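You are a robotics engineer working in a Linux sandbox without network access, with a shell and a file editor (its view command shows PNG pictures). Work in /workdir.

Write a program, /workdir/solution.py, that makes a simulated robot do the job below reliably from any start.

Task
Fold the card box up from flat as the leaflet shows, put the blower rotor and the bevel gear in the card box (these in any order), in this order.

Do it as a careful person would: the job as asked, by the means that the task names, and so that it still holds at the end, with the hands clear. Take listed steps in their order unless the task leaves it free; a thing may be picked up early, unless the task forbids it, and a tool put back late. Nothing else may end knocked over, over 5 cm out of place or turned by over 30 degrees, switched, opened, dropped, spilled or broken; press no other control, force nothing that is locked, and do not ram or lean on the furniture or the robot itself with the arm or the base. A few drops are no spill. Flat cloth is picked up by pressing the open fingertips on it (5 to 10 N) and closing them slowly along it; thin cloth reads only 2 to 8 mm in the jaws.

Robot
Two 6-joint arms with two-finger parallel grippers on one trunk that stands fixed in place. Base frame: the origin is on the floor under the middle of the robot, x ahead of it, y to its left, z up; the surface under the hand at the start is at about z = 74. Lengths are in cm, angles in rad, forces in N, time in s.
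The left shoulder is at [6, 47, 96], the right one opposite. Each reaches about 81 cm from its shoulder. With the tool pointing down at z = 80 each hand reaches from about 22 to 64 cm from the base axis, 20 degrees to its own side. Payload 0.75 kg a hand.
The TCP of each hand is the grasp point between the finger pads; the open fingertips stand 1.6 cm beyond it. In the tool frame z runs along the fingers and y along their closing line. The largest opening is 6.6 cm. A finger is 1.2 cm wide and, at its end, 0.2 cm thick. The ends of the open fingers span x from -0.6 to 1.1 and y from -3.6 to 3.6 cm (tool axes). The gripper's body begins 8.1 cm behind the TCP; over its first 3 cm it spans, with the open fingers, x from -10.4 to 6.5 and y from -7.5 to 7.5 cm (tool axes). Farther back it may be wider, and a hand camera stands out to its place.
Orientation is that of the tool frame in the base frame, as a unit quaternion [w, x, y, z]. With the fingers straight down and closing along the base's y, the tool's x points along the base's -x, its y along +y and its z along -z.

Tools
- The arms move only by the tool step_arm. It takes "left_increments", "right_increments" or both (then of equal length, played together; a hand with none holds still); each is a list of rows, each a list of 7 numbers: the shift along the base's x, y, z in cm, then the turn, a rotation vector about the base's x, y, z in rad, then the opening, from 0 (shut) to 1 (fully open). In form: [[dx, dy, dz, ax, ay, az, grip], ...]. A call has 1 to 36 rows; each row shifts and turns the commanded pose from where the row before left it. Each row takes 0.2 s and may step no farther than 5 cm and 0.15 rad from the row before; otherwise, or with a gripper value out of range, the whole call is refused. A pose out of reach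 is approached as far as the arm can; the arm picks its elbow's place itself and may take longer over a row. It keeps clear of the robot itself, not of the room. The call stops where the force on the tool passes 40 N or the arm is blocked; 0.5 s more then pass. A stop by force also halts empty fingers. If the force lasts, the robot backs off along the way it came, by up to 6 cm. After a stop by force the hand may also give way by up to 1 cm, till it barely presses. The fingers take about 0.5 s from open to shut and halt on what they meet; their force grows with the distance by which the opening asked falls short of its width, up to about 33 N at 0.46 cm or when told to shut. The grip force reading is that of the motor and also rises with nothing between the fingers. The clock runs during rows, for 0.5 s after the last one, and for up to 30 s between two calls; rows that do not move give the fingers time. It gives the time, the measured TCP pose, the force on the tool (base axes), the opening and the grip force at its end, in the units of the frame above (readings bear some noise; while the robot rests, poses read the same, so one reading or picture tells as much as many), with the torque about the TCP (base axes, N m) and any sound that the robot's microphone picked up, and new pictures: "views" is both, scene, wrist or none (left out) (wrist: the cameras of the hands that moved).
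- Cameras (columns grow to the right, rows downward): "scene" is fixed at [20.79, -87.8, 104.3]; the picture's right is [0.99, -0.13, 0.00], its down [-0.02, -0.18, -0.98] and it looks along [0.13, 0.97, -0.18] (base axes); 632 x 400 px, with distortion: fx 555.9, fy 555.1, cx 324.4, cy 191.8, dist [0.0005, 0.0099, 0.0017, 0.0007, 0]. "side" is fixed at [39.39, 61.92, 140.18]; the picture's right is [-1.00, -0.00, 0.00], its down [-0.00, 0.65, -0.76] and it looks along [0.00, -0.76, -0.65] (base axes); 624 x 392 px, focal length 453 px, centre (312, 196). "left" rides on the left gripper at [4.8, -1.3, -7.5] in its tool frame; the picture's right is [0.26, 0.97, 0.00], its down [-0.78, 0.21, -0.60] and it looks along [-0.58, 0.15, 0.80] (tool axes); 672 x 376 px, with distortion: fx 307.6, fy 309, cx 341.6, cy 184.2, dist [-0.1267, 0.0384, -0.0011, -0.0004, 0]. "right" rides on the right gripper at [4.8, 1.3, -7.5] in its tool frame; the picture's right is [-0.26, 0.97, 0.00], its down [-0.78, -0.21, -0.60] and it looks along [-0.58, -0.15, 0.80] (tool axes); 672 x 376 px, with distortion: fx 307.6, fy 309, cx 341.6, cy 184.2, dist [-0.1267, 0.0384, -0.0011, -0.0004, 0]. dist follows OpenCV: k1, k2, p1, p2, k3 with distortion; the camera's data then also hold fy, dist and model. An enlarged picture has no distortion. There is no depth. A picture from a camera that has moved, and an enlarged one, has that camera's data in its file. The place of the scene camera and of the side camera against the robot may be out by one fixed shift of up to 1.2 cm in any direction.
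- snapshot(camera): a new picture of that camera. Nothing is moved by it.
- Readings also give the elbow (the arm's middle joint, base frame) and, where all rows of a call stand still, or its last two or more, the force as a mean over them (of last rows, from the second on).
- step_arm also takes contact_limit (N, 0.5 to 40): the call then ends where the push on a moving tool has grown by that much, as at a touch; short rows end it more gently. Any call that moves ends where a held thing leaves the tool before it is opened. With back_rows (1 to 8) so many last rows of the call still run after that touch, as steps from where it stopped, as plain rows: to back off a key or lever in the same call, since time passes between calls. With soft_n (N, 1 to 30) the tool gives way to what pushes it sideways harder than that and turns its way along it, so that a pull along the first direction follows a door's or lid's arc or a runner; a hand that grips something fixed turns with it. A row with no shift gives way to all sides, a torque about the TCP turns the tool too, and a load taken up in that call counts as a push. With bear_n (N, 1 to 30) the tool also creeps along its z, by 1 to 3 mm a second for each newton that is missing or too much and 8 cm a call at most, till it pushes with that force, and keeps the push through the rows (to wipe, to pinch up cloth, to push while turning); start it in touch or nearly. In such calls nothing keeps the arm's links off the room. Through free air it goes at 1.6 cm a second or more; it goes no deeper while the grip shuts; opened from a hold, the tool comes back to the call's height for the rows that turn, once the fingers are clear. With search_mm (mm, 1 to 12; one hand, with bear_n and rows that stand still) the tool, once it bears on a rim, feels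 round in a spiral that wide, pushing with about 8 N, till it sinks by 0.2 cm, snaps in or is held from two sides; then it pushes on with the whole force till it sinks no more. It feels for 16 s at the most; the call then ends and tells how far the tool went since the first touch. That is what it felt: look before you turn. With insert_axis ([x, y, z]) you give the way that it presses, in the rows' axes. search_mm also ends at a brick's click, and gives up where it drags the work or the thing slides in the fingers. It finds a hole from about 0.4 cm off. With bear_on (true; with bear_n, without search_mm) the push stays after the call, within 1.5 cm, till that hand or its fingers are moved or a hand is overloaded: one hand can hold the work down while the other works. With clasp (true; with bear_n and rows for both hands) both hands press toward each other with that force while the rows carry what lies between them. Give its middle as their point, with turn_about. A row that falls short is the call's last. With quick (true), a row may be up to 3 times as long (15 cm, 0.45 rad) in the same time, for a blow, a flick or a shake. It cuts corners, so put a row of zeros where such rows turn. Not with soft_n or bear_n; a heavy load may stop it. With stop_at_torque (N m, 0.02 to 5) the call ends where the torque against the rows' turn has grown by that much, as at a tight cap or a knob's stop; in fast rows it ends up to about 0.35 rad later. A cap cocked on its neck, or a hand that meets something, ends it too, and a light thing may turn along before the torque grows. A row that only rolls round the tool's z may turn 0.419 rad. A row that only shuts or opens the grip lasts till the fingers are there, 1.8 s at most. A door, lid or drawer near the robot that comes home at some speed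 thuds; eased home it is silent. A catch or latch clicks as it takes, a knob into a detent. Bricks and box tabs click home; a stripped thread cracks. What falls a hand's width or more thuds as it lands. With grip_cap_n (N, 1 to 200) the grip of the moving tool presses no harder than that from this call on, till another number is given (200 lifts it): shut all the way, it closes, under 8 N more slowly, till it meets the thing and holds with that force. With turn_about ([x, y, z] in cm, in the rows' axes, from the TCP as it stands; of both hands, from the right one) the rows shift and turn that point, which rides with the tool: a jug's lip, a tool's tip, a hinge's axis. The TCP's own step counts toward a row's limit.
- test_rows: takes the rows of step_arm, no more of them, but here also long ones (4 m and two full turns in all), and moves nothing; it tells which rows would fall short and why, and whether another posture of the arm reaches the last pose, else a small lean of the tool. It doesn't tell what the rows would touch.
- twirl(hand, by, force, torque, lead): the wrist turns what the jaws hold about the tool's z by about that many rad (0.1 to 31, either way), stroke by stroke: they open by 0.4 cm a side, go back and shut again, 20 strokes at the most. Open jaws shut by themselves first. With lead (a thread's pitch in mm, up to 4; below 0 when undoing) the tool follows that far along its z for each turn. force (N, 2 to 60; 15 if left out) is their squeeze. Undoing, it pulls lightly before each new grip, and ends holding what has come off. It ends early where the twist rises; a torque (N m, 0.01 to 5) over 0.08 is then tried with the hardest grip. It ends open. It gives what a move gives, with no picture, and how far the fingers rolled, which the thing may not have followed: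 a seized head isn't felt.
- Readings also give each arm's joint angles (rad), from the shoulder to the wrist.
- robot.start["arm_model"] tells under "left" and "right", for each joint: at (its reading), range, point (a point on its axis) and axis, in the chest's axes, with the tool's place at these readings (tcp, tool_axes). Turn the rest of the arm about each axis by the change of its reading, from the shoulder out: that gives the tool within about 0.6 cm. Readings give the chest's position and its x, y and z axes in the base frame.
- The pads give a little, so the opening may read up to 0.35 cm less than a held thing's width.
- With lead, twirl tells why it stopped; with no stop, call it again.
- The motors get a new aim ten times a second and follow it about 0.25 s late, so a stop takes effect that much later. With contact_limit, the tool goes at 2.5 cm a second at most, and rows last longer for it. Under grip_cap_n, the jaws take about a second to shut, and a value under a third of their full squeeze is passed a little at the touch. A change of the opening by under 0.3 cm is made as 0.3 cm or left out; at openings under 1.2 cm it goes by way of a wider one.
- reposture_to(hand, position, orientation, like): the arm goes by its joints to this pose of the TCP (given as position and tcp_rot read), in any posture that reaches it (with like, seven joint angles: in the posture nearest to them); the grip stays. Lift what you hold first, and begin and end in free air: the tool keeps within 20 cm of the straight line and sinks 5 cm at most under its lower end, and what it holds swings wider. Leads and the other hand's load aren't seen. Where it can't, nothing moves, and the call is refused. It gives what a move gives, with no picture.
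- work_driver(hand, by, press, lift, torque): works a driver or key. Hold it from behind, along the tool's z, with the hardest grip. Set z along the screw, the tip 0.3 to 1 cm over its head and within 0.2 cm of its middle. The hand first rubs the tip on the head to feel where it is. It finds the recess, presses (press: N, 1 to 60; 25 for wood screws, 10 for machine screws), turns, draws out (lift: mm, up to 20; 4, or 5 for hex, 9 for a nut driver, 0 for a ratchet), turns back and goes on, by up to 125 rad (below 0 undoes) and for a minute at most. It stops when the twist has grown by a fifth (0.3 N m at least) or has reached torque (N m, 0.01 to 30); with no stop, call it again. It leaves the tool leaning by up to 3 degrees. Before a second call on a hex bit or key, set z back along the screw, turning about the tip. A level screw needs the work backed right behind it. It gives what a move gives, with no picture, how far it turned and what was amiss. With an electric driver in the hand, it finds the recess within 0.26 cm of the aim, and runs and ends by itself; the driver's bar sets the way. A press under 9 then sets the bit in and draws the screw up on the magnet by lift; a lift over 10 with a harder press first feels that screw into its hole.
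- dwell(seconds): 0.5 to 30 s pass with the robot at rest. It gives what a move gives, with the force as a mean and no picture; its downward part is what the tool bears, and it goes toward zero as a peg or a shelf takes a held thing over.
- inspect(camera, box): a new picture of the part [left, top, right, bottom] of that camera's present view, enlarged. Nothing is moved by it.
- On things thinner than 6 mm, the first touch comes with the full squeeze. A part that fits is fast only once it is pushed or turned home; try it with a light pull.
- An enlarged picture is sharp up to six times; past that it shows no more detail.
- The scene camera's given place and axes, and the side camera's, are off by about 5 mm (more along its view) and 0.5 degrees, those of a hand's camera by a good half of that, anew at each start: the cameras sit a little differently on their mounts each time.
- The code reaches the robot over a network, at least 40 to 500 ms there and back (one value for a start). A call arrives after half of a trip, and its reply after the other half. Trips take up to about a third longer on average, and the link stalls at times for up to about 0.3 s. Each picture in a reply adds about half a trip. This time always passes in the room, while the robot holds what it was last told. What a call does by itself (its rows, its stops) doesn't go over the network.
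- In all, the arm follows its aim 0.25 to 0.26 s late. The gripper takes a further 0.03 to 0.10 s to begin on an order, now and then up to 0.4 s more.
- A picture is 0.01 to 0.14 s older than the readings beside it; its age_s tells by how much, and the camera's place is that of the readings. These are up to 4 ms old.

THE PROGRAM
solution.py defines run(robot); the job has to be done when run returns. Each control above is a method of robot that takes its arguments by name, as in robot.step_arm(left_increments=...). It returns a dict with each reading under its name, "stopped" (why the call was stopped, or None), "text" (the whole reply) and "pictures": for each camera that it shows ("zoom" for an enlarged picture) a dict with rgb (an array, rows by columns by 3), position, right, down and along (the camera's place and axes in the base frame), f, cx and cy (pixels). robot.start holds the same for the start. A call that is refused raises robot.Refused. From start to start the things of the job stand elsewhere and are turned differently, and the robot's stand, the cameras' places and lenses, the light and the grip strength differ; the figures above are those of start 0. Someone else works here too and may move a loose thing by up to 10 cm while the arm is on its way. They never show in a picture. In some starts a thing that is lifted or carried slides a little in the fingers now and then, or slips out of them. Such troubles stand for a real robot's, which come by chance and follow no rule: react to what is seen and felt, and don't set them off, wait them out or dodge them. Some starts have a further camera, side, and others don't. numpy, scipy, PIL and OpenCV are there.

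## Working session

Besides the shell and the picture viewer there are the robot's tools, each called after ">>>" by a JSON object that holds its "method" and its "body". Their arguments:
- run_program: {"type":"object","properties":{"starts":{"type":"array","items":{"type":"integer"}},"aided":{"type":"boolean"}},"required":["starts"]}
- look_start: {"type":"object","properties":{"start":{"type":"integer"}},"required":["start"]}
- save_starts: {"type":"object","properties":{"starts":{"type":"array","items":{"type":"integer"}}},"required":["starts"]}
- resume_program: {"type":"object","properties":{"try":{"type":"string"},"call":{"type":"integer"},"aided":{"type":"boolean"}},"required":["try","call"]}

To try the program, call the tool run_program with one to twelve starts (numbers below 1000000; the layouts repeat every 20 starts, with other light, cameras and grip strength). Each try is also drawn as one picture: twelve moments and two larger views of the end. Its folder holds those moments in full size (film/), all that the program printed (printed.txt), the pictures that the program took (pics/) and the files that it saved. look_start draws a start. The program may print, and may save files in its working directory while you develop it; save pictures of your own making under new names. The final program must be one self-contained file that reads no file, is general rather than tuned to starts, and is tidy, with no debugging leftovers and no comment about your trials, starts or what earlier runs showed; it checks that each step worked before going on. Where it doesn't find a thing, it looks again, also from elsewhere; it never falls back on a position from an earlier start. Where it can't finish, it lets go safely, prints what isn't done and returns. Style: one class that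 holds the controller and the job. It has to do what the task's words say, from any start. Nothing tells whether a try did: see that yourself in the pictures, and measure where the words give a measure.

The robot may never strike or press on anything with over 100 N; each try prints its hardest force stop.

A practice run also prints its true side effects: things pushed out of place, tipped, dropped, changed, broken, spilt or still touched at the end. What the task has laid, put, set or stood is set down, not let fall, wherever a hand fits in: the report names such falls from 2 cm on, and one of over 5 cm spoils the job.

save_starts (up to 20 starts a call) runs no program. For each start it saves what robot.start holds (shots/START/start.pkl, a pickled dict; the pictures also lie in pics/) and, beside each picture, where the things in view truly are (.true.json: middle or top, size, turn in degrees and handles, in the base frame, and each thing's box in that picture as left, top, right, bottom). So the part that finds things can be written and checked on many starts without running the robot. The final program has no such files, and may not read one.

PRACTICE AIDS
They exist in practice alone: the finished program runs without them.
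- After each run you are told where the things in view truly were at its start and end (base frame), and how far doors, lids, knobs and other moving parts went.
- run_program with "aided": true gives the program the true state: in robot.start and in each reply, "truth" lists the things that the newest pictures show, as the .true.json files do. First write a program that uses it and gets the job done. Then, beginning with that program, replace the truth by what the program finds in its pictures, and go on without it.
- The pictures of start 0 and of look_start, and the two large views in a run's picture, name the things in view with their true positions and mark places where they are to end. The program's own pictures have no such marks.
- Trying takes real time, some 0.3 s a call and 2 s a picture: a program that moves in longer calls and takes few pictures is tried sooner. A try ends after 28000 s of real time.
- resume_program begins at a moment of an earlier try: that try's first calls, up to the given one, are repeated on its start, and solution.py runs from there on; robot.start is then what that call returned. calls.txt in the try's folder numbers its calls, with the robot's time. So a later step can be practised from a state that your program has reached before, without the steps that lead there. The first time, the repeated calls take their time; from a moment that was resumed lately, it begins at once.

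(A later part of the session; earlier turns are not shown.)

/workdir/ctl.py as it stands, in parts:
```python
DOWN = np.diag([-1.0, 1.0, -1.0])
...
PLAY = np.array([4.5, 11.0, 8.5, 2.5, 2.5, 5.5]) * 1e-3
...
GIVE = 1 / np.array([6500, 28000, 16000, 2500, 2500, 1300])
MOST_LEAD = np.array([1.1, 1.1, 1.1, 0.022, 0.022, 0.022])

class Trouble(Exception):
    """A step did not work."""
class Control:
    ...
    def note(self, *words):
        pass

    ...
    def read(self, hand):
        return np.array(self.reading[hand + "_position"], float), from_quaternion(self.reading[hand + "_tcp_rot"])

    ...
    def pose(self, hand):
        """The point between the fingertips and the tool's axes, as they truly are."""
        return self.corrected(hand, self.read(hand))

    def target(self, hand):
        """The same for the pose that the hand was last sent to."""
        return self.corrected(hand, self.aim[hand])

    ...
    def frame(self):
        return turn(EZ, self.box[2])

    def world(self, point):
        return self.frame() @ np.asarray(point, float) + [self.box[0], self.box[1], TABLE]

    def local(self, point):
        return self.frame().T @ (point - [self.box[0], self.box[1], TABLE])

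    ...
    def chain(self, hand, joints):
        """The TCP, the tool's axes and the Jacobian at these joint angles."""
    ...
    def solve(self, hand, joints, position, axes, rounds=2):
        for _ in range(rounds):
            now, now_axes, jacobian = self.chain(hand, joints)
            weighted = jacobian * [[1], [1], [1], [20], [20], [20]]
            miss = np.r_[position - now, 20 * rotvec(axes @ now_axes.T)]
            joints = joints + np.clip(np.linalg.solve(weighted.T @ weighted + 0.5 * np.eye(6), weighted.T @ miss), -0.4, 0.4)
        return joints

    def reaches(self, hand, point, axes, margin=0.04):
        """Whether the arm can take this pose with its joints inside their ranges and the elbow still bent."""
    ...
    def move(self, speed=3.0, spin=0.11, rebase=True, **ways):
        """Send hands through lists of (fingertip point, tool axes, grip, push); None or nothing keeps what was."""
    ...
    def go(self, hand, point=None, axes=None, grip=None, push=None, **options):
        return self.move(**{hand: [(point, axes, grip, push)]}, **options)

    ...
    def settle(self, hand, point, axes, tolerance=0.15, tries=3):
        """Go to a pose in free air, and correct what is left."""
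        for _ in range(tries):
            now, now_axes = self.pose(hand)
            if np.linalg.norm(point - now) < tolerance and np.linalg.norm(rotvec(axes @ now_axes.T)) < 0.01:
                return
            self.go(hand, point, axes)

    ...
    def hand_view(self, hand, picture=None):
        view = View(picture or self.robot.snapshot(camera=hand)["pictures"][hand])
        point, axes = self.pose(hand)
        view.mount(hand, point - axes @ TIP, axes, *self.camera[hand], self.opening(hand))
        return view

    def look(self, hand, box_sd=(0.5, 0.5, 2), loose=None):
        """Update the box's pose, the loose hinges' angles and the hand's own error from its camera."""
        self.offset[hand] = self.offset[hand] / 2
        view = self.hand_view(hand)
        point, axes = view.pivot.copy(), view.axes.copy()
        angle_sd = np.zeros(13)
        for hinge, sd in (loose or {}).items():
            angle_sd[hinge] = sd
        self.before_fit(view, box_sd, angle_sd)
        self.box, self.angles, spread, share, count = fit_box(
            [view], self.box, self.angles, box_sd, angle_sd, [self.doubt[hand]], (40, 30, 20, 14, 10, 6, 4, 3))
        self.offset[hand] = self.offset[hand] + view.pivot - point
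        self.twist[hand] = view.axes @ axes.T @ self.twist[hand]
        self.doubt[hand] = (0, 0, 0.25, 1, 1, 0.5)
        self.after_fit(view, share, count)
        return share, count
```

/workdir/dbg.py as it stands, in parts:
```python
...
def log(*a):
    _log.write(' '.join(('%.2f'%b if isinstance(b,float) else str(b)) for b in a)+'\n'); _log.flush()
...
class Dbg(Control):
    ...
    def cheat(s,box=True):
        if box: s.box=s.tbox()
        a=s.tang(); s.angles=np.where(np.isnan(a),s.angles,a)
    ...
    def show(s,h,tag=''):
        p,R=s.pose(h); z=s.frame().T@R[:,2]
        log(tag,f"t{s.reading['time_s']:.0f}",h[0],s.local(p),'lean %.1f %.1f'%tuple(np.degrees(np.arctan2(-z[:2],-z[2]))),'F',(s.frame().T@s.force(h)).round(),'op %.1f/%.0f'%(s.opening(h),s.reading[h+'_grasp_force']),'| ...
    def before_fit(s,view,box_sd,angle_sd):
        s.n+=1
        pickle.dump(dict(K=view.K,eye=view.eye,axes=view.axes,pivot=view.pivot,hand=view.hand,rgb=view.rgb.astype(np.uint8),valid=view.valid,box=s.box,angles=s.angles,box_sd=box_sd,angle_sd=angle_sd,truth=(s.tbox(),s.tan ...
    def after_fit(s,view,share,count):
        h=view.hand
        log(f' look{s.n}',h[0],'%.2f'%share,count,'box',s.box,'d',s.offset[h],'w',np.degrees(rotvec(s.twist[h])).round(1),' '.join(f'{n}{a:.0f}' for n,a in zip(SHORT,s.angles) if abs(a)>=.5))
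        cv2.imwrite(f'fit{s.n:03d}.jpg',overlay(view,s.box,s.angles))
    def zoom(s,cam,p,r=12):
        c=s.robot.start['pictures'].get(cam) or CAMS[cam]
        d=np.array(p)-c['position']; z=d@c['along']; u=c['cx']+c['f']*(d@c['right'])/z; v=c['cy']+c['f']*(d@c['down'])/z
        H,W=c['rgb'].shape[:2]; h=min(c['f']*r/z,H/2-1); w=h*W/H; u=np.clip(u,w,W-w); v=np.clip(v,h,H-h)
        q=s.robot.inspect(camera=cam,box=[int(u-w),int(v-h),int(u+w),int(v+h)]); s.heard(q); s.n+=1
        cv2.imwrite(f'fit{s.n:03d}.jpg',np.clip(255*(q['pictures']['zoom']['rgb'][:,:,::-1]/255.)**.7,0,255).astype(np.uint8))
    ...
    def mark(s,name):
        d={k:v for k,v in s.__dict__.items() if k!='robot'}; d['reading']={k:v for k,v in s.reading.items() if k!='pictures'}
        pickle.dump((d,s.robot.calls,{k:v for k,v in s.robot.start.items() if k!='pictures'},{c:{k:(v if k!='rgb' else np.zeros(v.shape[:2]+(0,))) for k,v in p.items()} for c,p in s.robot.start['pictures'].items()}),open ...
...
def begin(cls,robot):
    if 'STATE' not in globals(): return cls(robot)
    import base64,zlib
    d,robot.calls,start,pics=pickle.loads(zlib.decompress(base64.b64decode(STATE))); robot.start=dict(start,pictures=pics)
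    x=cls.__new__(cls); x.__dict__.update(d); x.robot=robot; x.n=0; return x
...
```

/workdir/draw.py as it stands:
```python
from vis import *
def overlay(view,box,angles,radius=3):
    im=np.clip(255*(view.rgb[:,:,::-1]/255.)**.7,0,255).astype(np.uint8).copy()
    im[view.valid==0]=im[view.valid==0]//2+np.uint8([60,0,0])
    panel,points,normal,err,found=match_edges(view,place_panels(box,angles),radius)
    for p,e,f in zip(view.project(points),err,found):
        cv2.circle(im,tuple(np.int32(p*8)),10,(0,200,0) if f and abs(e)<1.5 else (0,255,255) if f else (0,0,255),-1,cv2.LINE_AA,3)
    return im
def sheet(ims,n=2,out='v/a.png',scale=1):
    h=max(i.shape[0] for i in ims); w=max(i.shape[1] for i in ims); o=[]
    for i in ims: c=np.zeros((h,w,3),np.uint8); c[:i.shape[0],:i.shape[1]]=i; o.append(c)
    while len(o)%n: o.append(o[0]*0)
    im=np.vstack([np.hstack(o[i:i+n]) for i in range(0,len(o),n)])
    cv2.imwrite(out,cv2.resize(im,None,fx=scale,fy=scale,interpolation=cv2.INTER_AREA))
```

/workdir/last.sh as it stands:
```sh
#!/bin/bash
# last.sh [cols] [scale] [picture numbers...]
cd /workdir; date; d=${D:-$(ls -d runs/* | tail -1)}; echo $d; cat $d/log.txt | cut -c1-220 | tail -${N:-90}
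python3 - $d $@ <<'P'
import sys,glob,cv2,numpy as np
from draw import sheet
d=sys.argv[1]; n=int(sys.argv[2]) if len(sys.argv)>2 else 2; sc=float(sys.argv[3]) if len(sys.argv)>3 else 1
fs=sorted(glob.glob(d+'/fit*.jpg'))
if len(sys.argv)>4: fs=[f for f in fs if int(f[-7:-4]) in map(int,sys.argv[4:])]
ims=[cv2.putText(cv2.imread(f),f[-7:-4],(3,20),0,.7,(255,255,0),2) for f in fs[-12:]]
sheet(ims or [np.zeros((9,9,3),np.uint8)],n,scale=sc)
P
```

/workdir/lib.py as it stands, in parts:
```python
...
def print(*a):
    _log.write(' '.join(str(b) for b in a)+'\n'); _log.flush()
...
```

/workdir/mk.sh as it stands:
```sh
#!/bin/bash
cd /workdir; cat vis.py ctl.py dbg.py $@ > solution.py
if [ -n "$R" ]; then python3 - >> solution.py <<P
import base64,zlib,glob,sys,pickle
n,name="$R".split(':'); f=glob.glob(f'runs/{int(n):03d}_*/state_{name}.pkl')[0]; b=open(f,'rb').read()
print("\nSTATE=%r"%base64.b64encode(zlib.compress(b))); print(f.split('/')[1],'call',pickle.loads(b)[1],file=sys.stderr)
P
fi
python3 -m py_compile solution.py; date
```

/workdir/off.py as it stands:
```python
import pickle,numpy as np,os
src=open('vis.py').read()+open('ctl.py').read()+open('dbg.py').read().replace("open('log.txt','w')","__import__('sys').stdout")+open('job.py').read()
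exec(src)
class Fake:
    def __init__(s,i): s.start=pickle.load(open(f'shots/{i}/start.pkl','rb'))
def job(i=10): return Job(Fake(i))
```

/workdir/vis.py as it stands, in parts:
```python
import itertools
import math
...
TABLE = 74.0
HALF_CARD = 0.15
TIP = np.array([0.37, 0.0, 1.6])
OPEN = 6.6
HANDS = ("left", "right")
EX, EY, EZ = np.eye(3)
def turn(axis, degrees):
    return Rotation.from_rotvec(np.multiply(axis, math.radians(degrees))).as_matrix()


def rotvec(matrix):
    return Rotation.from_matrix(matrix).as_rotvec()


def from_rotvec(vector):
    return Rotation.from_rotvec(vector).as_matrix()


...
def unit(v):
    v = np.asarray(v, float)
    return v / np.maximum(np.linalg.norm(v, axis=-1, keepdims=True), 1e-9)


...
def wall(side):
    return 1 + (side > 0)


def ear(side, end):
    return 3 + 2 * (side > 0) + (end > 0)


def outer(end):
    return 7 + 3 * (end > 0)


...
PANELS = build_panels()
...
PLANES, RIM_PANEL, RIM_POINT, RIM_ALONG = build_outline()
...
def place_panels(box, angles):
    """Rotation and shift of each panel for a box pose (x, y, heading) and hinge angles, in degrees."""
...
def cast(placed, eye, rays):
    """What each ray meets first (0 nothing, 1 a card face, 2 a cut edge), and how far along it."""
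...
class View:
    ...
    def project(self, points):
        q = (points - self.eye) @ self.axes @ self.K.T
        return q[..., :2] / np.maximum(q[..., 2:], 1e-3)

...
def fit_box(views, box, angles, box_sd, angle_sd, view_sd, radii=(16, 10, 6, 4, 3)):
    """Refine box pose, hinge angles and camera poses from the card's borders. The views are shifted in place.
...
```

```bash
cd /workdir; cp job.py job_old2.py; cat >> vis.py <<'E'


def agreement(view, box, angles):
    """How well the card's outline in the picture and the model's cover each other, from 0 to 1."""
    height, width = view.valid.shape
    v, u = np.mgrid[3:height:6, 3:width:6].reshape(2, -1)
    rays = view.rays(np.c_[u, v].astype(float))
    ground = view.eye + rays * ((TABLE - view.eye[2]) / np.minimum(rays[:, 2:], -1e-3))
    near = (abs((ground[:, :2] - box[:2]) @ turn(EZ, box[2])[:2, :2]) < [16, 28]).all(1)
    label = cast(place_panels(box, angles), view.eye, rays)[0]
    card, bare = (mask[v, u] & (view.valid[v, u] > 0) for mask in (view.card, view.bare))
    both = (card & (label > 0)).sum()
    return both / (both + (card & near & (label == 0)).sum() + (bare & (label == 1)).sum() + 10)


def search_box(views, angles, xs, ys, headings):
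    """The box poses of this grid that put the most of the model on card-coloured pixels, best first."""
    rotations, shifts = place_panels((0, 0, 0), angles)
    points = np.einsum("nij,nj->ni", rotations[RIM_PANEL], RIM_POINT) + shifts[RIM_PANEL]
    middles = np.array([r @ panel[3].mean(0) + t for r, t, panel in zip(rotations, shifts, PANELS)])
    points = (points + 0.6 * unit(middles[RIM_PANEL] - points))[::5]
    grid = np.array([(x, y, 0) for x in xs for y in ys])
    found = []
    for heading in headings:
        score = np.zeros(len(grid))
        for view in views:
            worth = (view.card - 1.5 * view.bare) * view.valid
            u, v = np.clip(view.project(grid[:, None] + points @ turn(EZ, heading).T), 0, np.array(worth.shape[::-1]) - 1).astype(int).T
            score += worth[v, u].sum(0)
        found.append((score.max(), *grid[score.argmax(), :2], heading))
    return np.array(sorted(found, reverse=True))[:, 1:]
E
python3 - <<'E'
s=open('ctl.py').read()
i=s.index("    def look(self")
s=s[:i]+'''    def look(self, hand, box_sd=(0.7, 0.7, 2), loose=None, guesses=({},)):
        """Update the box's pose, the loose hinges' angles and the hand's own error from its camera.

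        Each guess names other angles that hinges may have; the one that suits the picture best is kept.
        """
        self.offset[hand] = self.offset[hand] / 2
        seen = self.hand_view(hand)
        angle_sd = np.zeros(13)
        angle_sd[list(loose or {})] = list((loose or {}).values())
        self.before_fit(seen, box_sd, angle_sd)
        fits = []
        for guess in guesses:
            view, angles = copy.copy(seen), self.angles.copy()
            angles[list(guess)] = list(guess.values())
            box, angles, _, share, count = fit_box([view], self.box, angles, box_sd, angle_sd, [self.doubt[hand]], RADII)
            fits.append((agreement(view, box, angles), share, count, box, angles, view))
        cover, share, count, self.box, self.angles, view = max(fits, key=lambda fit: fit[0] + 0.2 * fit[1])
        self.offset[hand] = self.offset[hand] + view.pivot - seen.pivot
        self.twist[hand] = view.axes @ seen.axes.T @ self.twist[hand]
        self.doubt[hand] = (0, 0, 0.25, 1, 1, 0.5)
        self.after_fit(view, [fit[:3] for fit in fits])
'''
s=s.replace("MOST_LEAD =","RADII = (40, 30, 20, 14, 10, 6, 4, 3)\nMOST_LEAD =")
open('ctl.py','w').write(s)
s=open('vis.py').read().replace("import itertools","import copy\nimport itertools"); open('vis.py','w').write(s)
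s=open('dbg.py').read()
s=s.replace("def after_fit(s,view,share,count):","def after_fit(s,view,fits):").replace("h[0],'%.2f'%share,count,'box'","h[0],' '.join('%.2f/%.2f/%d'%f for f in fits),'box'")
open('dbg.py','w').write(s)
E
cat > job.py <<'E'


NO_PUSH = np.zeros(3)
WALL_LENGTH, WALL_MOMENT = 6.25, 30.0
FLAP_LENGTH, FLAP_MOMENT = 12.97, 18.0


def sin(degrees):
    return math.sin(math.radians(degrees))


def cos(degrees):
    return math.cos(math.radians(degrees))


def rest_after(peak):
    """The angle to which a crease springs back from this fold."""
    return 0.55 * (peak - 10)


def other(hand):
    return HANDS[hand == "left"]


def own_side(hand):
    return 1 if hand == "left" else -1


class Job(Dbg):
    def tool(self, yaw=0.0, lean_x=0.0, lean_y=0.0, swing=0.0):
        """Tool axes: fingers down, turned by yaw, the wrist tipped toward the box's +x and +y."""
        return self.frame() @ turn(EZ, swing) @ turn(EY, lean_x) @ turn(EX, -lean_y) @ turn(EZ, yaw) @ DOWN

    def by_finger(self, point, axes, side, opening=OPEN):
        """Where the hand must be for the lowest corner of its finger on this side to be at a point of the box's frame."""
        across = axes[:, 1] * np.sign(axes[:, 1] @ self.frame() @ side)
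        return self.world(point) + 0.5 * abs(axes[2, 0]) * EZ - across * opening / 2

    def on_panel(self, index, point, changes=None):
        """Where a point of the flat blank is, in the box's frame, with these hinge angles changed."""
        angles = self.angles.copy()
        angles[list(changes or {})] = list((changes or {}).values())
        rotations, shifts = place_panels((0, 0, 0), angles)
        return rotations[index] @ point + shifts[index] - TABLE * EZ

    def first_reachable(self, hand, points, choices):
        """The first of these sets of arguments of tool() with which the hand reaches all these points."""
        for choice in choices:
            if all(self.reaches(hand, self.world(point), self.tool(*choice)) for point in points):
                self.note('axes', hand, choice)
                return choice
        raise Trouble("the card lies out of reach")

    def travel(self, hand, point, axes, grip, height=12):
        """Up, across and down."""
        start, start_axes = self.target(hand)
        high = [np.r_[p[:2], max(p[2], TABLE + height)] for p in (start, point)]
        halfway = [((high[0] + high[1]) / 2, DOWN)] if np.linalg.norm(rotvec(axes @ start_axes.T)) > 2.2 else []
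        self.move(**{hand: [(None, None, None, NO_PUSH), (high[0],), *halfway, (high[1], axes, grip), (point,)]})

    def withdraw(self, hand, distance=22):
        """Lift a hand off the box and take it to its own side."""
        side = own_side(hand)
        self.travel(hand, self.world([0, distance * side, 16]), self.tool(90 * side, 0, 15 * side), 1)

    def bear(self, newtons, *hands):
        """From just over the card, put the fingertips down and keep them pressing."""
        self.move(rebase=False, **{hand: [(self.target(hand)[0] - 0.9 * EZ,), (None, None, None, -newtons * EZ)] for hand in hands})
        for _ in range(3):
            off = {hand: (self.pose(hand)[0] - self.target(hand)[0]) * EZ for hand in hands}
            if max(abs(d[2]) for d in off.values()) < 0.15:
                break
            self.move(rebase=False, **{hand: [(self.target(hand)[0] + off[hand],)] for hand in hands})
        for hand in hands:
            self.show(hand, 'press')

    def hover(self, hand, spots, least, most=37, grip=0.0):
        """Bring a hand over the first of these spots that it can press on, leaning away from the other hand."""
        s = own_side(hand)
        for spot in spots:
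            choices = [(90 * s, 0, lean * s, 1.5 * (lean - least) * s) for lean in range(least, most + 1, 3)]
            try:
                choice = self.first_reachable(hand, [[*spot, -3], [spot[0] + 2, spot[1], -3], [*spot, 9]], choices)
            except Trouble:
                continue
            self.travel(hand, self.world([*spot, 9]), self.tool(*choice), 1, 9)
            self.look(hand)
            axes = self.tool(*choice)
            self.go(hand, self.by_finger([*spot, 7], axes, EX, 0), axes, grip)
            self.go(hand, self.by_finger([*spot, 1.3], axes, EX, 0), axes, grip)
            return
        raise Trouble("the card lies out of reach")

    def hold(self, hand, spots, least=28, most=37, grip=0.0):
        self.hover(hand, spots, least, most, grip)
        self.bear(17, hand)

    def drag(self, goal, *hands):
        """Drag the card to a new pose under the fingertips that press on it; it takes two hands to turn it."""
        weights = [1, 1, 0.25 * (len(hands) > 1)]
        for _ in range(3):
            spots = {hand: self.local(self.pose(hand)[0]) for hand in hands}
            start, ways = self.box.copy(), {hand: [] for hand in hands}
            change = (np.array(goal) - start) * np.sign(weights)
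            if np.linalg.norm(change * weights) < 0.8:
                break
            for t in np.linspace(0, 1, 5):
                self.box = start + change * t
                for hand in hands:
                    ways[hand].append(self.world(spots[hand]) * [1, 1, 0] + self.target(hand)[0] * EZ)
            self.move(speed=1.2, rebase=False, **{
                hand: [(b, None, None, 3.3 * unit(b - a) - 10 * EZ) for a, b in zip(way, way[1:])]
                + [(), (None, None, None, -10 * EZ)] for hand, way in ways.items()})
            now = [self.pose(hand)[0] for hand in hands]
            if len(hands) > 1:
                line, was = now[0] - now[1], spots[hands[0]] - spots[hands[1]]
                self.box[2] = math.degrees(math.atan2(was[0] * line[1] - was[1] * line[0], was[:2] @ line[:2]))
            self.box[:2] += np.mean([p - self.world(spots[hand]) for p, hand in zip(now, hands)], 0)[:2]
            self.move(rebase=False, **{hand: [(p * [1, 1, 0] + self.target(hand)[0] * EZ,)] for p, hand in zip(now, hands)})
            self.show(hands[0], 'slid %s' % self.box)
        if len(hands) == 1:
            self.go(hands[0], push=-17 * EZ, rebase=False)

    def slide(self, goal):
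        self.hover("left", [(0, 7)], 13)
        self.hover("right", [(0, -7), (0, -14), (0, -20)], 19, 31)
        self.bear(10, *HANDS)
        self.drag(goal, *HANDS)
        self.move(**{hand: [(None, None, None, NO_PUSH), (self.target(hand)[0] + 9 * EZ,), (None, None, 1)] for hand in HANDS})
        self.look("left", (1.5, 1.5, 4))

    def scoop(self, hand, hinge, out, length, choice, top, newtons, lift):
        """Catch a flat panel's edge with one finger's tip and turn it up, so that it springs back to a gap over the table."""
        def at(radius, height):
            return self.by_finger([*hinge, height] + out * radius, self.tool(*choice), out)

        self.travel(hand, at(length + 0.5, 4), self.tool(*choice), 1, 9)
        self.look(hand, (1, 1, 3))
        axes, inward, holder = self.tool(*choice), -self.frame() @ out, other(hand)
        down = self.push[holder] * EZ
        self.settle(hand, at(length + 0.45, 0.6), axes)
        self.move(rebase=False, **{hand: [(at(length + 0.45, 0), axes), (None, None, None, -7 * EZ)]})
        floor = (self.pose(hand)[0] - at(0, 0))[2]
        pushes = [newtons * n * inward - d * EZ for n, d in ((0.5, 9), (1, 9), (1, 7), (1, 5), (1, 3), (1, 1))]
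        way = [(at(length, floor), None, None, push) for push in pushes]
        for a in np.array([2, 5, 9, 14, 20, 26, 32, 38, 44, 50, 56]) * top / 56:
            radial, tangent = inward * cos(a) - EZ * sin(a), inward * sin(a) + EZ * cos(a)
            way.append((at(length * cos(a), floor + length * sin(a)), None, None,
                        newtons * min(1, 1.25 - a / 80) * radial + lift * min(a / 10, 1) * tangent))
        back = [(None, None, None, down - 0.6 * step[3] * [1, 1, 0]) for step in way]
        self.move(rebase=False, **{hand: way, holder: back})
        self.show(hand, 'up')
        self.move(rebase=False, **{hand: [(at(length + 1, length * sin(top)), None, None, NO_PUSH), (at(length + 1.5, 7),)],
                                   holder: [(None, None, None, down)]})
        self.aim[hand] = self.read(hand)

    def sweep(self, hand, hinge, out, length, moment, choice, start, peak, loose):
        """Put one finger under a panel's raised edge and carry the panel round its crease."""
        holder = other(hand)
        down = self.push[holder] * EZ

        def at(radius, height):
            return self.by_finger([*hinge, HALF_CARD + height] + out * radius, self.tool(*choice), out)

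        def carrying(a, gap=-0.25):
            if a > 75:
                return at((length - 1.35) * cos(a) + 0.15 * sin(a), (length - 1.35) * sin(a) - 0.15 * cos(a))
            below = min(1.35, length * sin(a) - 0.15)
            return at(length * cos(a) - below * 0.25 + gap, length * sin(a) - below)

        def bend(angles, shares):
            pushes = [share * moment / (length - 1.35 * (a > 75)) * (EZ * cos(a) - self.frame() @ out * sin(a))
                      for a, share in zip(angles, shares)]
            self.move(speed=1.2, rebase=False, **{
                hand: [(carrying(a), None, None, push) for a, push in zip(angles, pushes)],
                holder: [(None, None, None, down - 0.8 * push * [1, 1, 0]) for push in pushes]})
            self.show(hand, angles[-1]); log('     miss',self.frame().T@(self.pose(hand)[0]-self.target(hand)[0]),self.frame().T@(self.pose(holder)[0]-self.target(holder)[0]))

        self.travel(hand, carrying(start(), 1.2) + 4 * EZ, self.tool(*choice), 1, 7)
        self.look(hand, loose=loose)
        self.settle(hand, carrying(start(), 0.8), self.tool(*choice))
        angles = np.linspace(start(), peak, 18)
        for part in np.array_split(angles, 3):
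            bend(part, np.minimum((part - angles[0]) / 25, 1))
        rest = rest_after(peak)
        bend(np.linspace(peak, rest + 6, 7), np.linspace(0.8, 0, 7))
        self.move(**{hand: [(carrying(rest - 4, 1), None, None, NO_PUSH), (carrying(rest - 4, 1) + 4 * EZ,)]})

    def wall_tool(self, side, points, lean_x, lean_y):
        return self.first_reachable("left", points, [(yaw, lean_x * side, lean) for lean in (lean_y, lean_y + 10) for yaw in (90, 80, 70, 60)])

    def open_wall(self, side):
        index = wall(side)
        for _ in range(5):
            choice = self.wall_tool(side, [[10.2 * side, -9.3, 1], [6 * side, -9.3, 4], [11 * side, -9.3, 7]], 9, 8)
            self.scoop("left", (6.65 * side, -9.3), side * EX, WALL_LENGTH, choice, 56, 10, 3)
            self.look("left", (0.7, 0.7, 3), {index: 8}, [{index: a} for a in (2, 14, 26)])
            self.show("left", 'scooped')
            if self.angles[index] > 9:
                return
        raise Trouble("a long wall would not come up")

    def raise_wall(self, side):
        index = wall(side)
        choice = self.wall_tool(side, [[10.5 * side, -2.5, 1], [3 * side, -2.5, 6], [-1.5 * side, -2.5, 2]], 14, 12)
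        self.sweep("left", (6.65 * side, -2.5), side * EX, WALL_LENGTH, WALL_MOMENT, choice, lambda: self.angles[index], 145, {index: 3})
        self.look("left", (1, 1, 4), {index: 8}, [{index: a} for a in (self.angles[index], 50, 68)])
        self.show("left", 'swept')

    def fold_ear(self, side, end, peak=160):
        """Push an ear round its crease with the shut fingers, from outside."""
        hand, index = HANDS[end < 0], ear(side, end)

        def arc(angle, radius=4.0):
            return self.on_panel(index, [9.4 * side, (10.5 + radius) * end, 0], {index: angle})

        def start():
            return np.array([self.on_panel(index, [12.7 * side, 13.5 * end, 0], {index: 0})[0] + 1.3 * side, 13.3 * end, 3.2])

        choice = self.first_reachable(hand, [start(), arc(90), arc(peak)],
                                      [(90 * end, 0, lean * end, 1.5 * (lean - 15) * end) for lean in range(15, 40, 4)])
        self.travel(hand, self.world(start() + 6 * EZ), self.tool(*choice), 1, 9)
        self.look(hand, (1, 1, 3), {wall(side): 4, index: 4})
        axes = self.tool(*choice)
        self.go(hand, self.world(start() + 5 * EZ), axes, 0)
        self.move(speed=1.5, **{hand: [(self.world(start() + 4 * EZ),), (self.world(start()),)]})
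        self.show(hand, 'beside')
        way = [(self.world(arc(a)), None, None, 2.2 * self.frame() @ unit(arc(a + 1) - arc(a))) for a in np.linspace(0, peak, 12)]
        self.move(rebase=False, **{hand: way + [()]})
        self.show(hand, 'ear peak')
        self.move(**{hand: [(self.world(arc(a)), None, None, NO_PUSH) for a in np.linspace(peak, 60, 6)] + [(self.world(arc(60) + 6 * EZ),), (None, None, 1)]})
        self.look(hand, (1, 1, 3), {wall(side): 5, index: 10}, [{index: a} for a in (10, 45, 80)])
        self.show(hand, 'ear')

    def flap_edge(self, end):
        """The angle at which the free edge of an end flap stands, seen from the flap's first crease."""
        edge = self.on_panel(outer(end) + 2, [0, 23.77 * end, HALF_CARD])
        return math.degrees(math.atan2(edge[2] - HALF_CARD, edge[1] * end - 10.8))

    def flap_tool(self, end, points, least):
        return self.first_reachable(HANDS[end < 0], points, [(0, 0, lean * end) for lean in range(least, least + 13, 3)])

    def open_flap(self, end):
        hand, index = HANDS[end < 0], outer(end)
        for _ in range(5):
            choice = self.flap_tool(end, [[0, 20 * end, -1], [0, 19 * end, 7]], 9)
            self.scoop(hand, (0, 10.8 * end), end * EY, FLAP_LENGTH, choice, 32, 7, 1.2)
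            self.look(hand, (0.7, 0.7, 3), {index: 5, index + 1: 5, index + 2: 3}, [{index: a} for a in (1, 9)])
            self.show(hand, 'scooped')
            if self.flap_edge(end) > 4.5:
                return
        raise Trouble("an end flap would not come up")

    def raise_flap(self, end):
        hand, index = HANDS[end < 0], outer(end)
        loose = {index: 6, index + 1: 5, index + 2: 3}
        choice = self.flap_tool(end, [[0, 21 * end, 1], [0, 9.5 * end, 12]], 14)
        self.sweep(hand, (0, 10.8 * end), end * EY, FLAP_LENGTH, FLAP_MOMENT, choice, lambda: self.flap_edge(end), 88, loose)
        self.look(hand, (1, 1, 3), loose, [{index: a} for a in (self.angles[index], 38)])
        self.show(hand, 'raised')

    def roll_flap(self, end):
        """Push the flap over the ears with the inner finger, then pinch the doubled wall till its tabs click."""
        hand, index = HANDS[end < 0], outer(end)
        choice = self.flap_tool(end, [[0, 8 * end, 9], [0, 8 * end, 2]], 6)
        axes = self.tool(*choice)

        def at(point, opening):
            return self.by_finger(point, axes, -end * EY, opening), axes, opening / OPEN

        def face(rise, roll, reach=22.0):
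            return self.on_panel(index + 2, [0, reach * end, -0.1], {index: rise, index + 1: roll / 2, index + 2: roll / 2})

        def beside(gap, height):
            return self.on_panel(index + 2, [0, 23.77 * end, 0]) + [0, gap * end, height]

        self.travel(hand, *at(beside(1.5, 3), 5.5), 12)
        self.look(hand, (1, 1, 3), {index: 4, index + 1: 4, index + 2: 3})
        axes = self.tool(*choice)
        self.settle(hand, *at(beside(1.5, -1.8), 5.5)[:2])
        for rises in ((50, 60, 70), (80, 90)):
            self.move(speed=1.5, **{hand: [at(face(a, 0), 5.5) for a in rises]}); self.show(hand, 'rise')
        for rolls in ((15, 30, 45), (60, 75), (90, 100), (110, 120), (130, 140)):
            self.move(speed=1.0, rebase=False, **{hand: [(*at(face(90, a), min(5.5, 11.7 - face(90, a)[1] * end) if a > 90 else 5.5),
                                      3.5 * self.frame() @ unit(face(90, a + 1) - face(90, a))) for a in rolls]}); self.show(hand, 'roll')
            self.zoom('side', self.world([0, 10 * end, 4]), 12)
        self.mark('roll%d' % end)
        for width in (3.2, 2.2, 1.4):
            self.go(hand, self.world([0, (11.1 - width / 2) * end, 2.8]), axes, width / OPEN, NO_PUSH, rebase=False); self.show(hand, 'pinch')
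        self.zoom('side', self.world([0, 10 * end, 4]), 12)
        self.go(hand, self.world([0, 10.45 * end, 2]), axes, 0, rebase=False, grip_cap_n=20); self.show(hand, 'shut')
        self.move(**{hand: [(None, None, 0.6), (), (self.world([0, 10.45 * end, 10]),), (None, None, 1)]}); self.show(hand, 'off')
        self.zoom('side', self.world([0, 10 * end, 4]), 12)
E
cat > e24.py <<'E'
def run_(robot):
    x=begin(Job,robot); x.cheat(); CY=17
    x.slide([32,CY,0]); x.mark('a')
    for side in (1,-1):
        x.hold('right',[(0.5*side,-13.5)],grip=1)
        if side<0: x.withdraw('left'); x.drag([37.5,CY,0],'right')
        x.open_wall(side)
        x.travel('left',x.world([6*side,0,10]),x.target('left')[1],1)
        x.hold('right',[(-1.2*side,-9.2)])
        x.raise_wall(side); x.mark('w%d'%side)
        x.withdraw('left',12)
    x.fold_ear(-1,1); x.fold_ear(1,1); x.mark('e1')
    x.withdraw('right'); x.hold('left',[(0,3)],16,22,grip=1)
    x.fold_ear(-1,-1); x.drag([32,CY,0],'left'); x.fold_ear(1,-1); x.mark('e2')
    x.open_flap(-1); x.raise_flap(-1); x.mark('f1')
    x.withdraw('right',32); x.drag([32,7,0],'left')
    x.roll_flap(-1); x.mark('r1')
E
./mk.sh job.py e24.py
```

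```text
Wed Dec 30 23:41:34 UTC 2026
```

>>> {"method": "run_program", "body": {"starts": [10], "aided": true}}

```text
start 10: the program ran to its end; ended at 22 s after 13 calls; force stops 1, the hardest at 40 N; side effects: none; picture: runs/049_start10/film.png
truly, at the start (base frame, cm): card box middle [35.0, 14.2, 74.1], turned -90.0 degrees; blower rotor middle [31.6, -16.5, 75.7], turned -112.0 degrees; card box inside top [35.4, 14.2, 74.3], turned -90.0 degrees; bevel gear middle [39.0, -19.6, 75.6], turned -112.0 degrees; card box left back ear middle [44.8, 27.6, 74.1], turned to 0.0 degrees (shut 90.0, open 0.0); card box left outer wall middle [35.1, 28.2, 74.1], turned to 0.0 degrees (shut 90.0, open 0.0); card box left wall top middle [35.1, 31.7, 74.1], turned to 0.0 degrees (shut 90.0, open 0.0); card box back wall middle [44.9, 14.2, 74.1], turned to 0.0 degrees (shut 90.0, open 0.0); card box left inner wall middle [35.1, 35.1, 74.1], turned to 0.0 degrees (shut 90.0, open 0.0); card box right inner wall middle [35.0, -6.7, 74.1], turned to 0.0 degrees (shut 90.0, open 0.0); order tray middle [35.3, -18.0, 74.6], turned -112.0 degrees; card box right wall top middle [35.0, -3.3, 74.1], turned to 0.0 degrees (shut 90.0, open 0.0); card box right outer wall middle [35.0, 0.2, 74.1], turned to 0.0 degrees (shut 90.0, open 0.0); card box left front ear middle [25.4, 27.7, 74.1], turned to 0.0 degrees (shut 90.0, open 0.0); card box right front ear middle [25.3, 0.7, 74.1], turned to 0.0 degrees (shut 90.0, open 0.0); card box right back ear middle [44.7, 0.7, 74.1], turned to 0.0 degrees (shut 90.0, open 0.0)
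truly, at the end (base frame, cm): card box middle [32.2, 15.7, 74.1], turned -91.0 degrees; blower rotor middle [31.6, -16.5, 75.7], turned -112.0 degrees; card box inside top [32.6, 15.7, 74.3], turned -91.0 degrees; bevel gear middle [39.0, -19.6, 75.6], turned -112.0 degrees; card box left outer wall middle [32.5, 29.7, 74.2], turned to 0.1 degrees (shut 90.0, open 0.0); card box right outer wall middle [31.9, 1.7, 74.2], turned to 0.0 degrees (shut 90.0, open 0.0); card box left wall top middle [32.6, 33.2, 74.2], turned to 0.0 degrees (shut 90.0, open 0.0); card box right wall top middle [31.9, -1.8, 74.2], turned to 0.0 degrees (shut 90.0, open 0.0); card box left front ear middle [22.9, 29.4, 74.2], turned to 0.0 degrees (shut 90.0, open 0.0); card box right front ear middle [22.3, 2.4, 74.2], turned to 0.0 degrees (shut 90.0, open 0.0); card box left back ear middle [42.2, 28.9, 74.2], turned to 0.0 degrees (shut 90.0, open 0.0); card box right back ear middle [41.6, 2.0, 74.2], turned to 0.0 degrees (shut 90.0, open 0.0); card box left inner wall middle [32.7, 36.6, 74.2], turned to 0.0 degrees (shut 90.0, open 0.0); card box front wall middle [22.4, 15.9, 74.2], turned to 0.0 degrees (shut 90.0, open 0.0); card box right inner wall middle [31.8, -5.2, 74.2], turned to 0.0 degrees (shut 90.0, open 0.0); card box back wall middle [42.1, 15.5, 74.2], turned to 0.0 degrees (shut 90.0, open 0.0)
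truly, parts that move: card box left back ear turns from 90 (shut) to 0 (open) degrees: 0 at the start, 0 to 0 on the way, 0 at the end; card box left outer wall turns from 90 (shut) to 0 (open) degrees: 0 at the start, 0 to 0.1 on the way, 0.1 at the end; card box left wall top turns from 90 (shut) to 0 (open) degrees: 0 at the start, 0 to 0 on the way, 0 at the end; card box back wall turns from 90 (shut) to 0 (open) degrees: 0 at the start, 0 to 0 on the way, 0 at the end; card box left inner wall turns from 90 (shut) to 0 (open) degrees: 0 at the start, 0 to 0 on the way, 0 at the end; card box right inner wall turns from 90 (shut) to 0 (open) degrees: 0 at the start, 0 to 0 on the way, 0 at the end; card box right wall top turns from 90 (shut) to 0 (open) degrees: 0 at the start, 0 to 0 on the way, 0 at the end; card box right outer wall turns from 90 (shut) to 0 (open) degrees: 0 at the start, 0 to 0 on the way, 0 at the end
```

```bash
cd /workdir; N=130 ./last.sh 3 0.6
```

```text
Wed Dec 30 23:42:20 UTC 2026
runs/049_start10
axes left (90, 0, 13, 0.0)
 look1 l 0.99/1.00/110 box [34.91 14.48 -0.73] d [0.   0.   0.14] w [-2.6 -0.5  3.3] 
axes right (-90, 0, -19, -0.0)
 look2 r 0.99/0.84/90 box [35.04 14.76 -0.07] d [0. 0. 0.] w [-0.7  1.7 -2.1] 
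press t17 l [-0.09  6.97  0.4 ] lean 0.1 12.7 F [-0. -1. 11.] op 0.0/25 |  box[35.  14.2  0. ] t0
press t17 r [-0.09 -7.02  0.42] lean 0.3 -18.8 F [-1. -3. 12.] op 0.0/26 |  box[35.  14.2  0. ] t0
slid [31.89 16.89  3.6 ] t20 l [-0.1   7.41  0.43] lean 1.1 12.7 F [ 4. -3.  2.] op 0.0/25 |  box[32.4 15.8  1. ] t0
  # ['stopped in row 6 (left hand): the force on the tool passed its limit at 40 N (the readings are from after the stop); the commanded pose is now the measured one']
   ~~~~~~~^^^^^^^^^^^
  File "solution.py", line 724, in slide
    self.drag(goal, *HANDS)
    ~~~~~~~~~^^^^^^^^^^^^^^
  File "solution.py", line 707, in drag
    self.move(speed=1.2, rebase=False, **{
    ~~~~~~~~~^^^^^^^^^^^^^^^^^^^^^^^^^^^^^
        hand: [(b, None, None, 3.3 * unit(b - a) - 10 * EZ) for a, b in zip(way, way[1:])]
        ^^^^^^^^^^^^^^^^^^^^^^^^^^^^^^^^^^^^^^^^^^^^^^^^^^^^^^^^^^^^^^^^^^^^^^^^^^^^^^^^^^
        + [(), (None, None, None, -10 * EZ)] for hand, way in ways.items()})
        ^^^^^^^^^^^^^^^^^^^^^^^^^^^^^^^^^^^^^^^^^^^^^^^^^^^^^^^^^^^^^^^^^^^^
  File "solution.py", line 478, in move
    raise Trouble("a move was stopped")
<run_path>.Trouble: a move was stopped
```

```bash
cd /workdir; cut -c1-900 runs/049_start10/calls.txt | tail -4; ls runs/049_start10
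```

```text
10 17.4 s step_arm
11 19.4 s step_arm
12 20.4 s step_arm
13 22.2 s step_arm
calls.txt
film
film.png
fit001.jpg
fit002.jpg
log.txt
look001.pkl
look002.pkl
pics
printed.txt
solution.py
```

View /workdir/runs/049_start10/film.png

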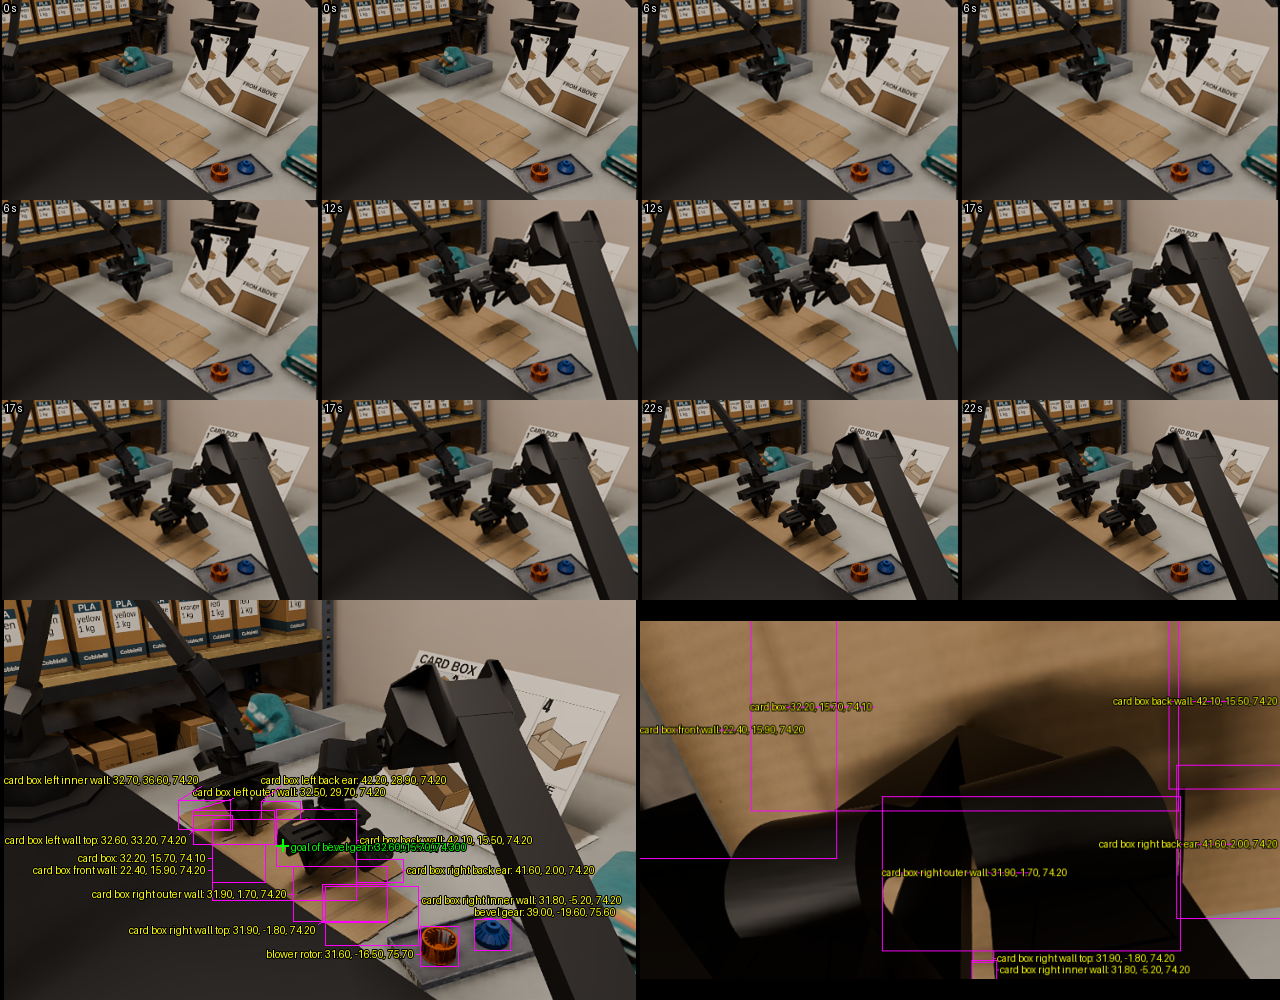

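```bash
cd /workdir; cat > t6.py <<'E'
from off import *
x=job(10); x.box=np.array([32,17,0.])
for hand,p,ch in (('left',[0,7,0],(90,0,13)),('right',[0,-7,0],(-90,0,-19)),('left',[0,3,0],(90,0,16)),('left',[9,-9,0],(90,9,8)),('left',[0,20,0],(0,0,9)),('right',[0,-20,0],(0,0,-9)),('right',[0,-9,0],(-90,0,-28))):
    A=x.tool(*ch); P=x.world(p)-A@TIP; q=x.home[hand]; s,sa,_=x.chain(hand,q); sw=rotvec(A@sa.T)
    for t in np.linspace(.1,1,10): q=x.solve(hand,q,s+(P-s)*t,from_rotvec(sw*t)@sa,4)
    J=x.chain(hand,q)[2]; W=np.linalg.inv(J.T)*(PLAY/GIVE)
    print(hand,p,q); print(W[:3].round(1)); print(' max',max(np.linalg.norm(W[:3]@s) for s in itertools.product((-1,1),repeat=6)))
E
python3 t6.py
```

```text
left [0, 7, 0] [0.6  0.4  2.24 0.49 0.41 1.73]
[[ -0.5   4.5  -4.3  -0.1   0.1   0. ]
 [ -0.8  -3.1   3.    0.1  -0.   -0.3]
 [  0.  -10.    0.2  -0.2   0.2   0.3]]
 max 14.906033623834334
right [0, -7, 0] [1.09 1.02 0.97 0.2  0.86 2.55]
[[ -0.5   6.1  -5.5   0.    0.1  -0.1]
 [  0.2  11.6 -10.5  -0.1   0.2   0.1]
 [ -0.   -5.9   0.4  -0.    0.1   0. ]]
 max 26.07216468119681
left [0, 3, 0] [0.67 0.44 2.18 0.58 0.41 1.72]
[[-0.5  4.3 -4.2 -0.1  0.1  0. ]
 [-0.7 -3.4  3.3  0.1 -0.  -0.3]
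 [ 0.  -9.5  0.2 -0.2  0.2  0.3]]
 max 14.721531618238302
left [9, -9, 0] [0.75 0.87 1.25 0.24 1.05 2.21]
[[-0.4  7.2 -6.5 -0.   0.2 -0. ]
 [-0.4 -6.7  6.1  0.  -0.1 -0.1]
 [-0.  -6.1  0.2 -0.   0.1  0. ]]
 max 19.989264195455686
left [0, 20, 0] [ 0.25  0.31  2.41  0.39  0.41 -0.11]
[[ -0.3   5.   -4.9  -0.1   0.1   0.1]
 [ -1.   -1.2   1.2   0.    0.   -0.3]
 [  0.  -11.5   0.1  -0.2   0.2   0.2]]
 max 15.724920182785198
right [0, -20, 0] [1.   0.75 1.48 0.12 0.78 0.91]
[[-0.5  4.5 -4.1  0.   0.1 -0.1]
 [ 0.3  6.9 -6.3 -0.   0.1  0.1]
 [-0.  -6.5  0.1 -0.   0.1  0. ]]
 max 17.222918443329263
right [0, -9, 0] [1.04 0.89 1.29 0.45 0.57 2.28]
[[-0.5  4.7 -4.3 -0.   0.1 -0.1]
 [ 0.3  8.  -7.4 -0.2  0.1  0.3]
 [-0.  -6.5  0.5 -0.1  0.1  0.1]]
 max 19.574767580237403
```

```bash
cd /workdir; cat > e25.py <<'E'
class Spy:
    def __init__(s,r): s.r=r; s.start=r.start; s.Refused=r.Refused; s.on=False; s.calls=0
    def __getattr__(s,n): return getattr(s.r,n)
    def step_arm(s,**k):
        if not s.on: return s.r.step_arm(**k)
        n=len(k['left_increments'])
        for i in range(n):
            q=s.r.step_arm(**{a:(v[i:i+1] if a.endswith('increments') else v) for a,v in k.items()})
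            log('    ',np.array(k['left_increments'][i][:3]),np.array(q['left_position']),np.array(q['left_ft_force']).round(),np.array(k['right_increments'][i][:3]),np.array(q['right_position']),np.array(q['right_ft_force']).round())
            if q['stopped']: break
        return q
def run_(robot):
    r=Spy(robot); x=begin(Job,r); x.cheat(); CY=17
    x.hover("left", [(0, 7)], 13); x.hover("right", [(0, -7)], 19, 31); r.on=True
    x.bear(10,*HANDS); x.drag([32,CY,0],*HANDS)
E
./mk.sh job.py e25.py
```

```text
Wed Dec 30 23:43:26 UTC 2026
```

>>> {"method": "run_program", "body": {"starts": [10], "aided": true}}

```text
start 10: the program ran to its end; ended at 26 s after 19 calls; force stops 0; side effects: om box is still touched; picture: runs/050_start10/film.png
truly, at the start (base frame, cm): card box middle [35.0, 14.2, 74.1], turned -90.0 degrees; blower rotor middle [31.6, -16.5, 75.7], turned -112.0 degrees; card box inside top [35.4, 14.2, 74.3], turned -90.0 degrees; bevel gear middle [39.0, -19.6, 75.6], turned -112.0 degrees; card box left back ear middle [44.8, 27.6, 74.1], turned to 0.0 degrees (shut 90.0, open 0.0); card box left outer wall middle [35.1, 28.2, 74.1], turned to 0.0 degrees (shut 90.0, open 0.0); card box left wall top middle [35.1, 31.7, 74.1], turned to 0.0 degrees (shut 90.0, open 0.0); card box back wall middle [44.9, 14.2, 74.1], turned to 0.0 degrees (shut 90.0, open 0.0); card box left inner wall middle [35.1, 35.1, 74.1], turned to 0.0 degrees (shut 90.0, open 0.0); card box right inner wall middle [35.0, -6.7, 74.1], turned to 0.0 degrees (shut 90.0, open 0.0); order tray middle [35.3, -18.0, 74.6], turned -112.0 degrees; card box right wall top middle [35.0, -3.3, 74.1], turned to 0.0 degrees (shut 90.0, open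 0.0); card box right outer wall middle [35.0, 0.2, 74.1], turned to 0.0 degrees (shut 90.0, open 0.0); card box left front ear middle [25.4, 27.7, 74.1], turned to 0.0 degrees (shut 90.0, open 0.0); card box right front ear middle [25.3, 0.7, 74.1], turned to 0.0 degrees (shut 90.0, open 0.0); card box right back ear middle [44.7, 0.7, 74.1], turned to 0.0 degrees (shut 90.0, open 0.0)
truly, at the end (base frame, cm): card box middle [32.4, 16.0, 74.1], turned -89.0 degrees; blower rotor middle [31.6, -16.5, 75.7], turned -112.0 degrees; card box inside top [32.7, 16.0, 74.3], turned -89.0 degrees; bevel gear middle [39.0, -19.6, 75.6], turned -112.0 degrees; card box left outer wall middle [32.1, 30.0, 74.2], turned to 0.0 degrees (shut 90.0, open 0.0); card box right outer wall middle [32.6, 2.0, 74.2], turned to 0.1 degrees (shut 90.0, open 0.0); card box left wall top middle [32.1, 33.5, 74.2], turned to -0.0 degrees (shut 90.0, open 0.0); card box right wall top middle [32.6, -1.5, 74.2], turned to 0.0 degrees (shut 90.0, open 0.0); card box left front ear middle [22.5, 29.3, 74.2], turned to 0.0 degrees (shut 90.0, open 0.0); card box right front ear middle [22.9, 2.4, 74.2], turned to 0.0 degrees (shut 90.0, open 0.0); card box left back ear middle [41.8, 29.7, 74.2], turned to 0.1 degrees (shut 90.0, open 0.0); card box right back ear middle [42.2, 2.7, 74.2], turned to 0.0 degrees (shut 90.0, open 0.0); card box left inner wall middle [32.0, 36.9, 74.2], turned to -0.0 degrees (shut 90.0, open 0.0); card box front wall middle [22.5, 15.9, 74.2], turned to 0.0 degrees (shut 90.0, open 0.0); card box back wall middle [42.2, 16.2, 74.2], turned to 0.0 degrees (shut 90.0, open 0.0); card box right inner wall middle [32.7, -4.9, 74.2], turned to 0.0 degrees (shut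 90.0, open 0.0)
truly, parts that move: card box left back ear turns from 90 (shut) to 0 (open) degrees: 0 at the start, 0 to 0.1 on the way, 0.1 at the end; card box left outer wall turns from 90 (shut) to 0 (open) degrees: 0 at the start, 0 to 0.1 on the way, 0 at the end; card box left wall top turns from 90 (shut) to 0 (open) degrees: 0 at the start, 0 to 0 on the way, -0 at the end; card box back wall turns from 90 (shut) to 0 (open) degrees: 0 at the start, 0 to 0 on the way, 0 at the end; card box left inner wall turns from 90 (shut) to 0 (open) degrees: 0 at the start, 0 to 0 on the way, -0 at the end; card box right inner wall turns from 90 (shut) to 0 (open) degrees: 0 at the start, 0 to 0 on the way, 0 at the end; card box right wall top turns from 90 (shut) to 0 (open) degrees: 0 at the start, 0 to 0 on the way, 0 at the end; card box right outer wall turns from 90 (shut) to 0 (open) degrees: 0 at the start, 0 to 0.1 on the way, 0.1 at the end
```

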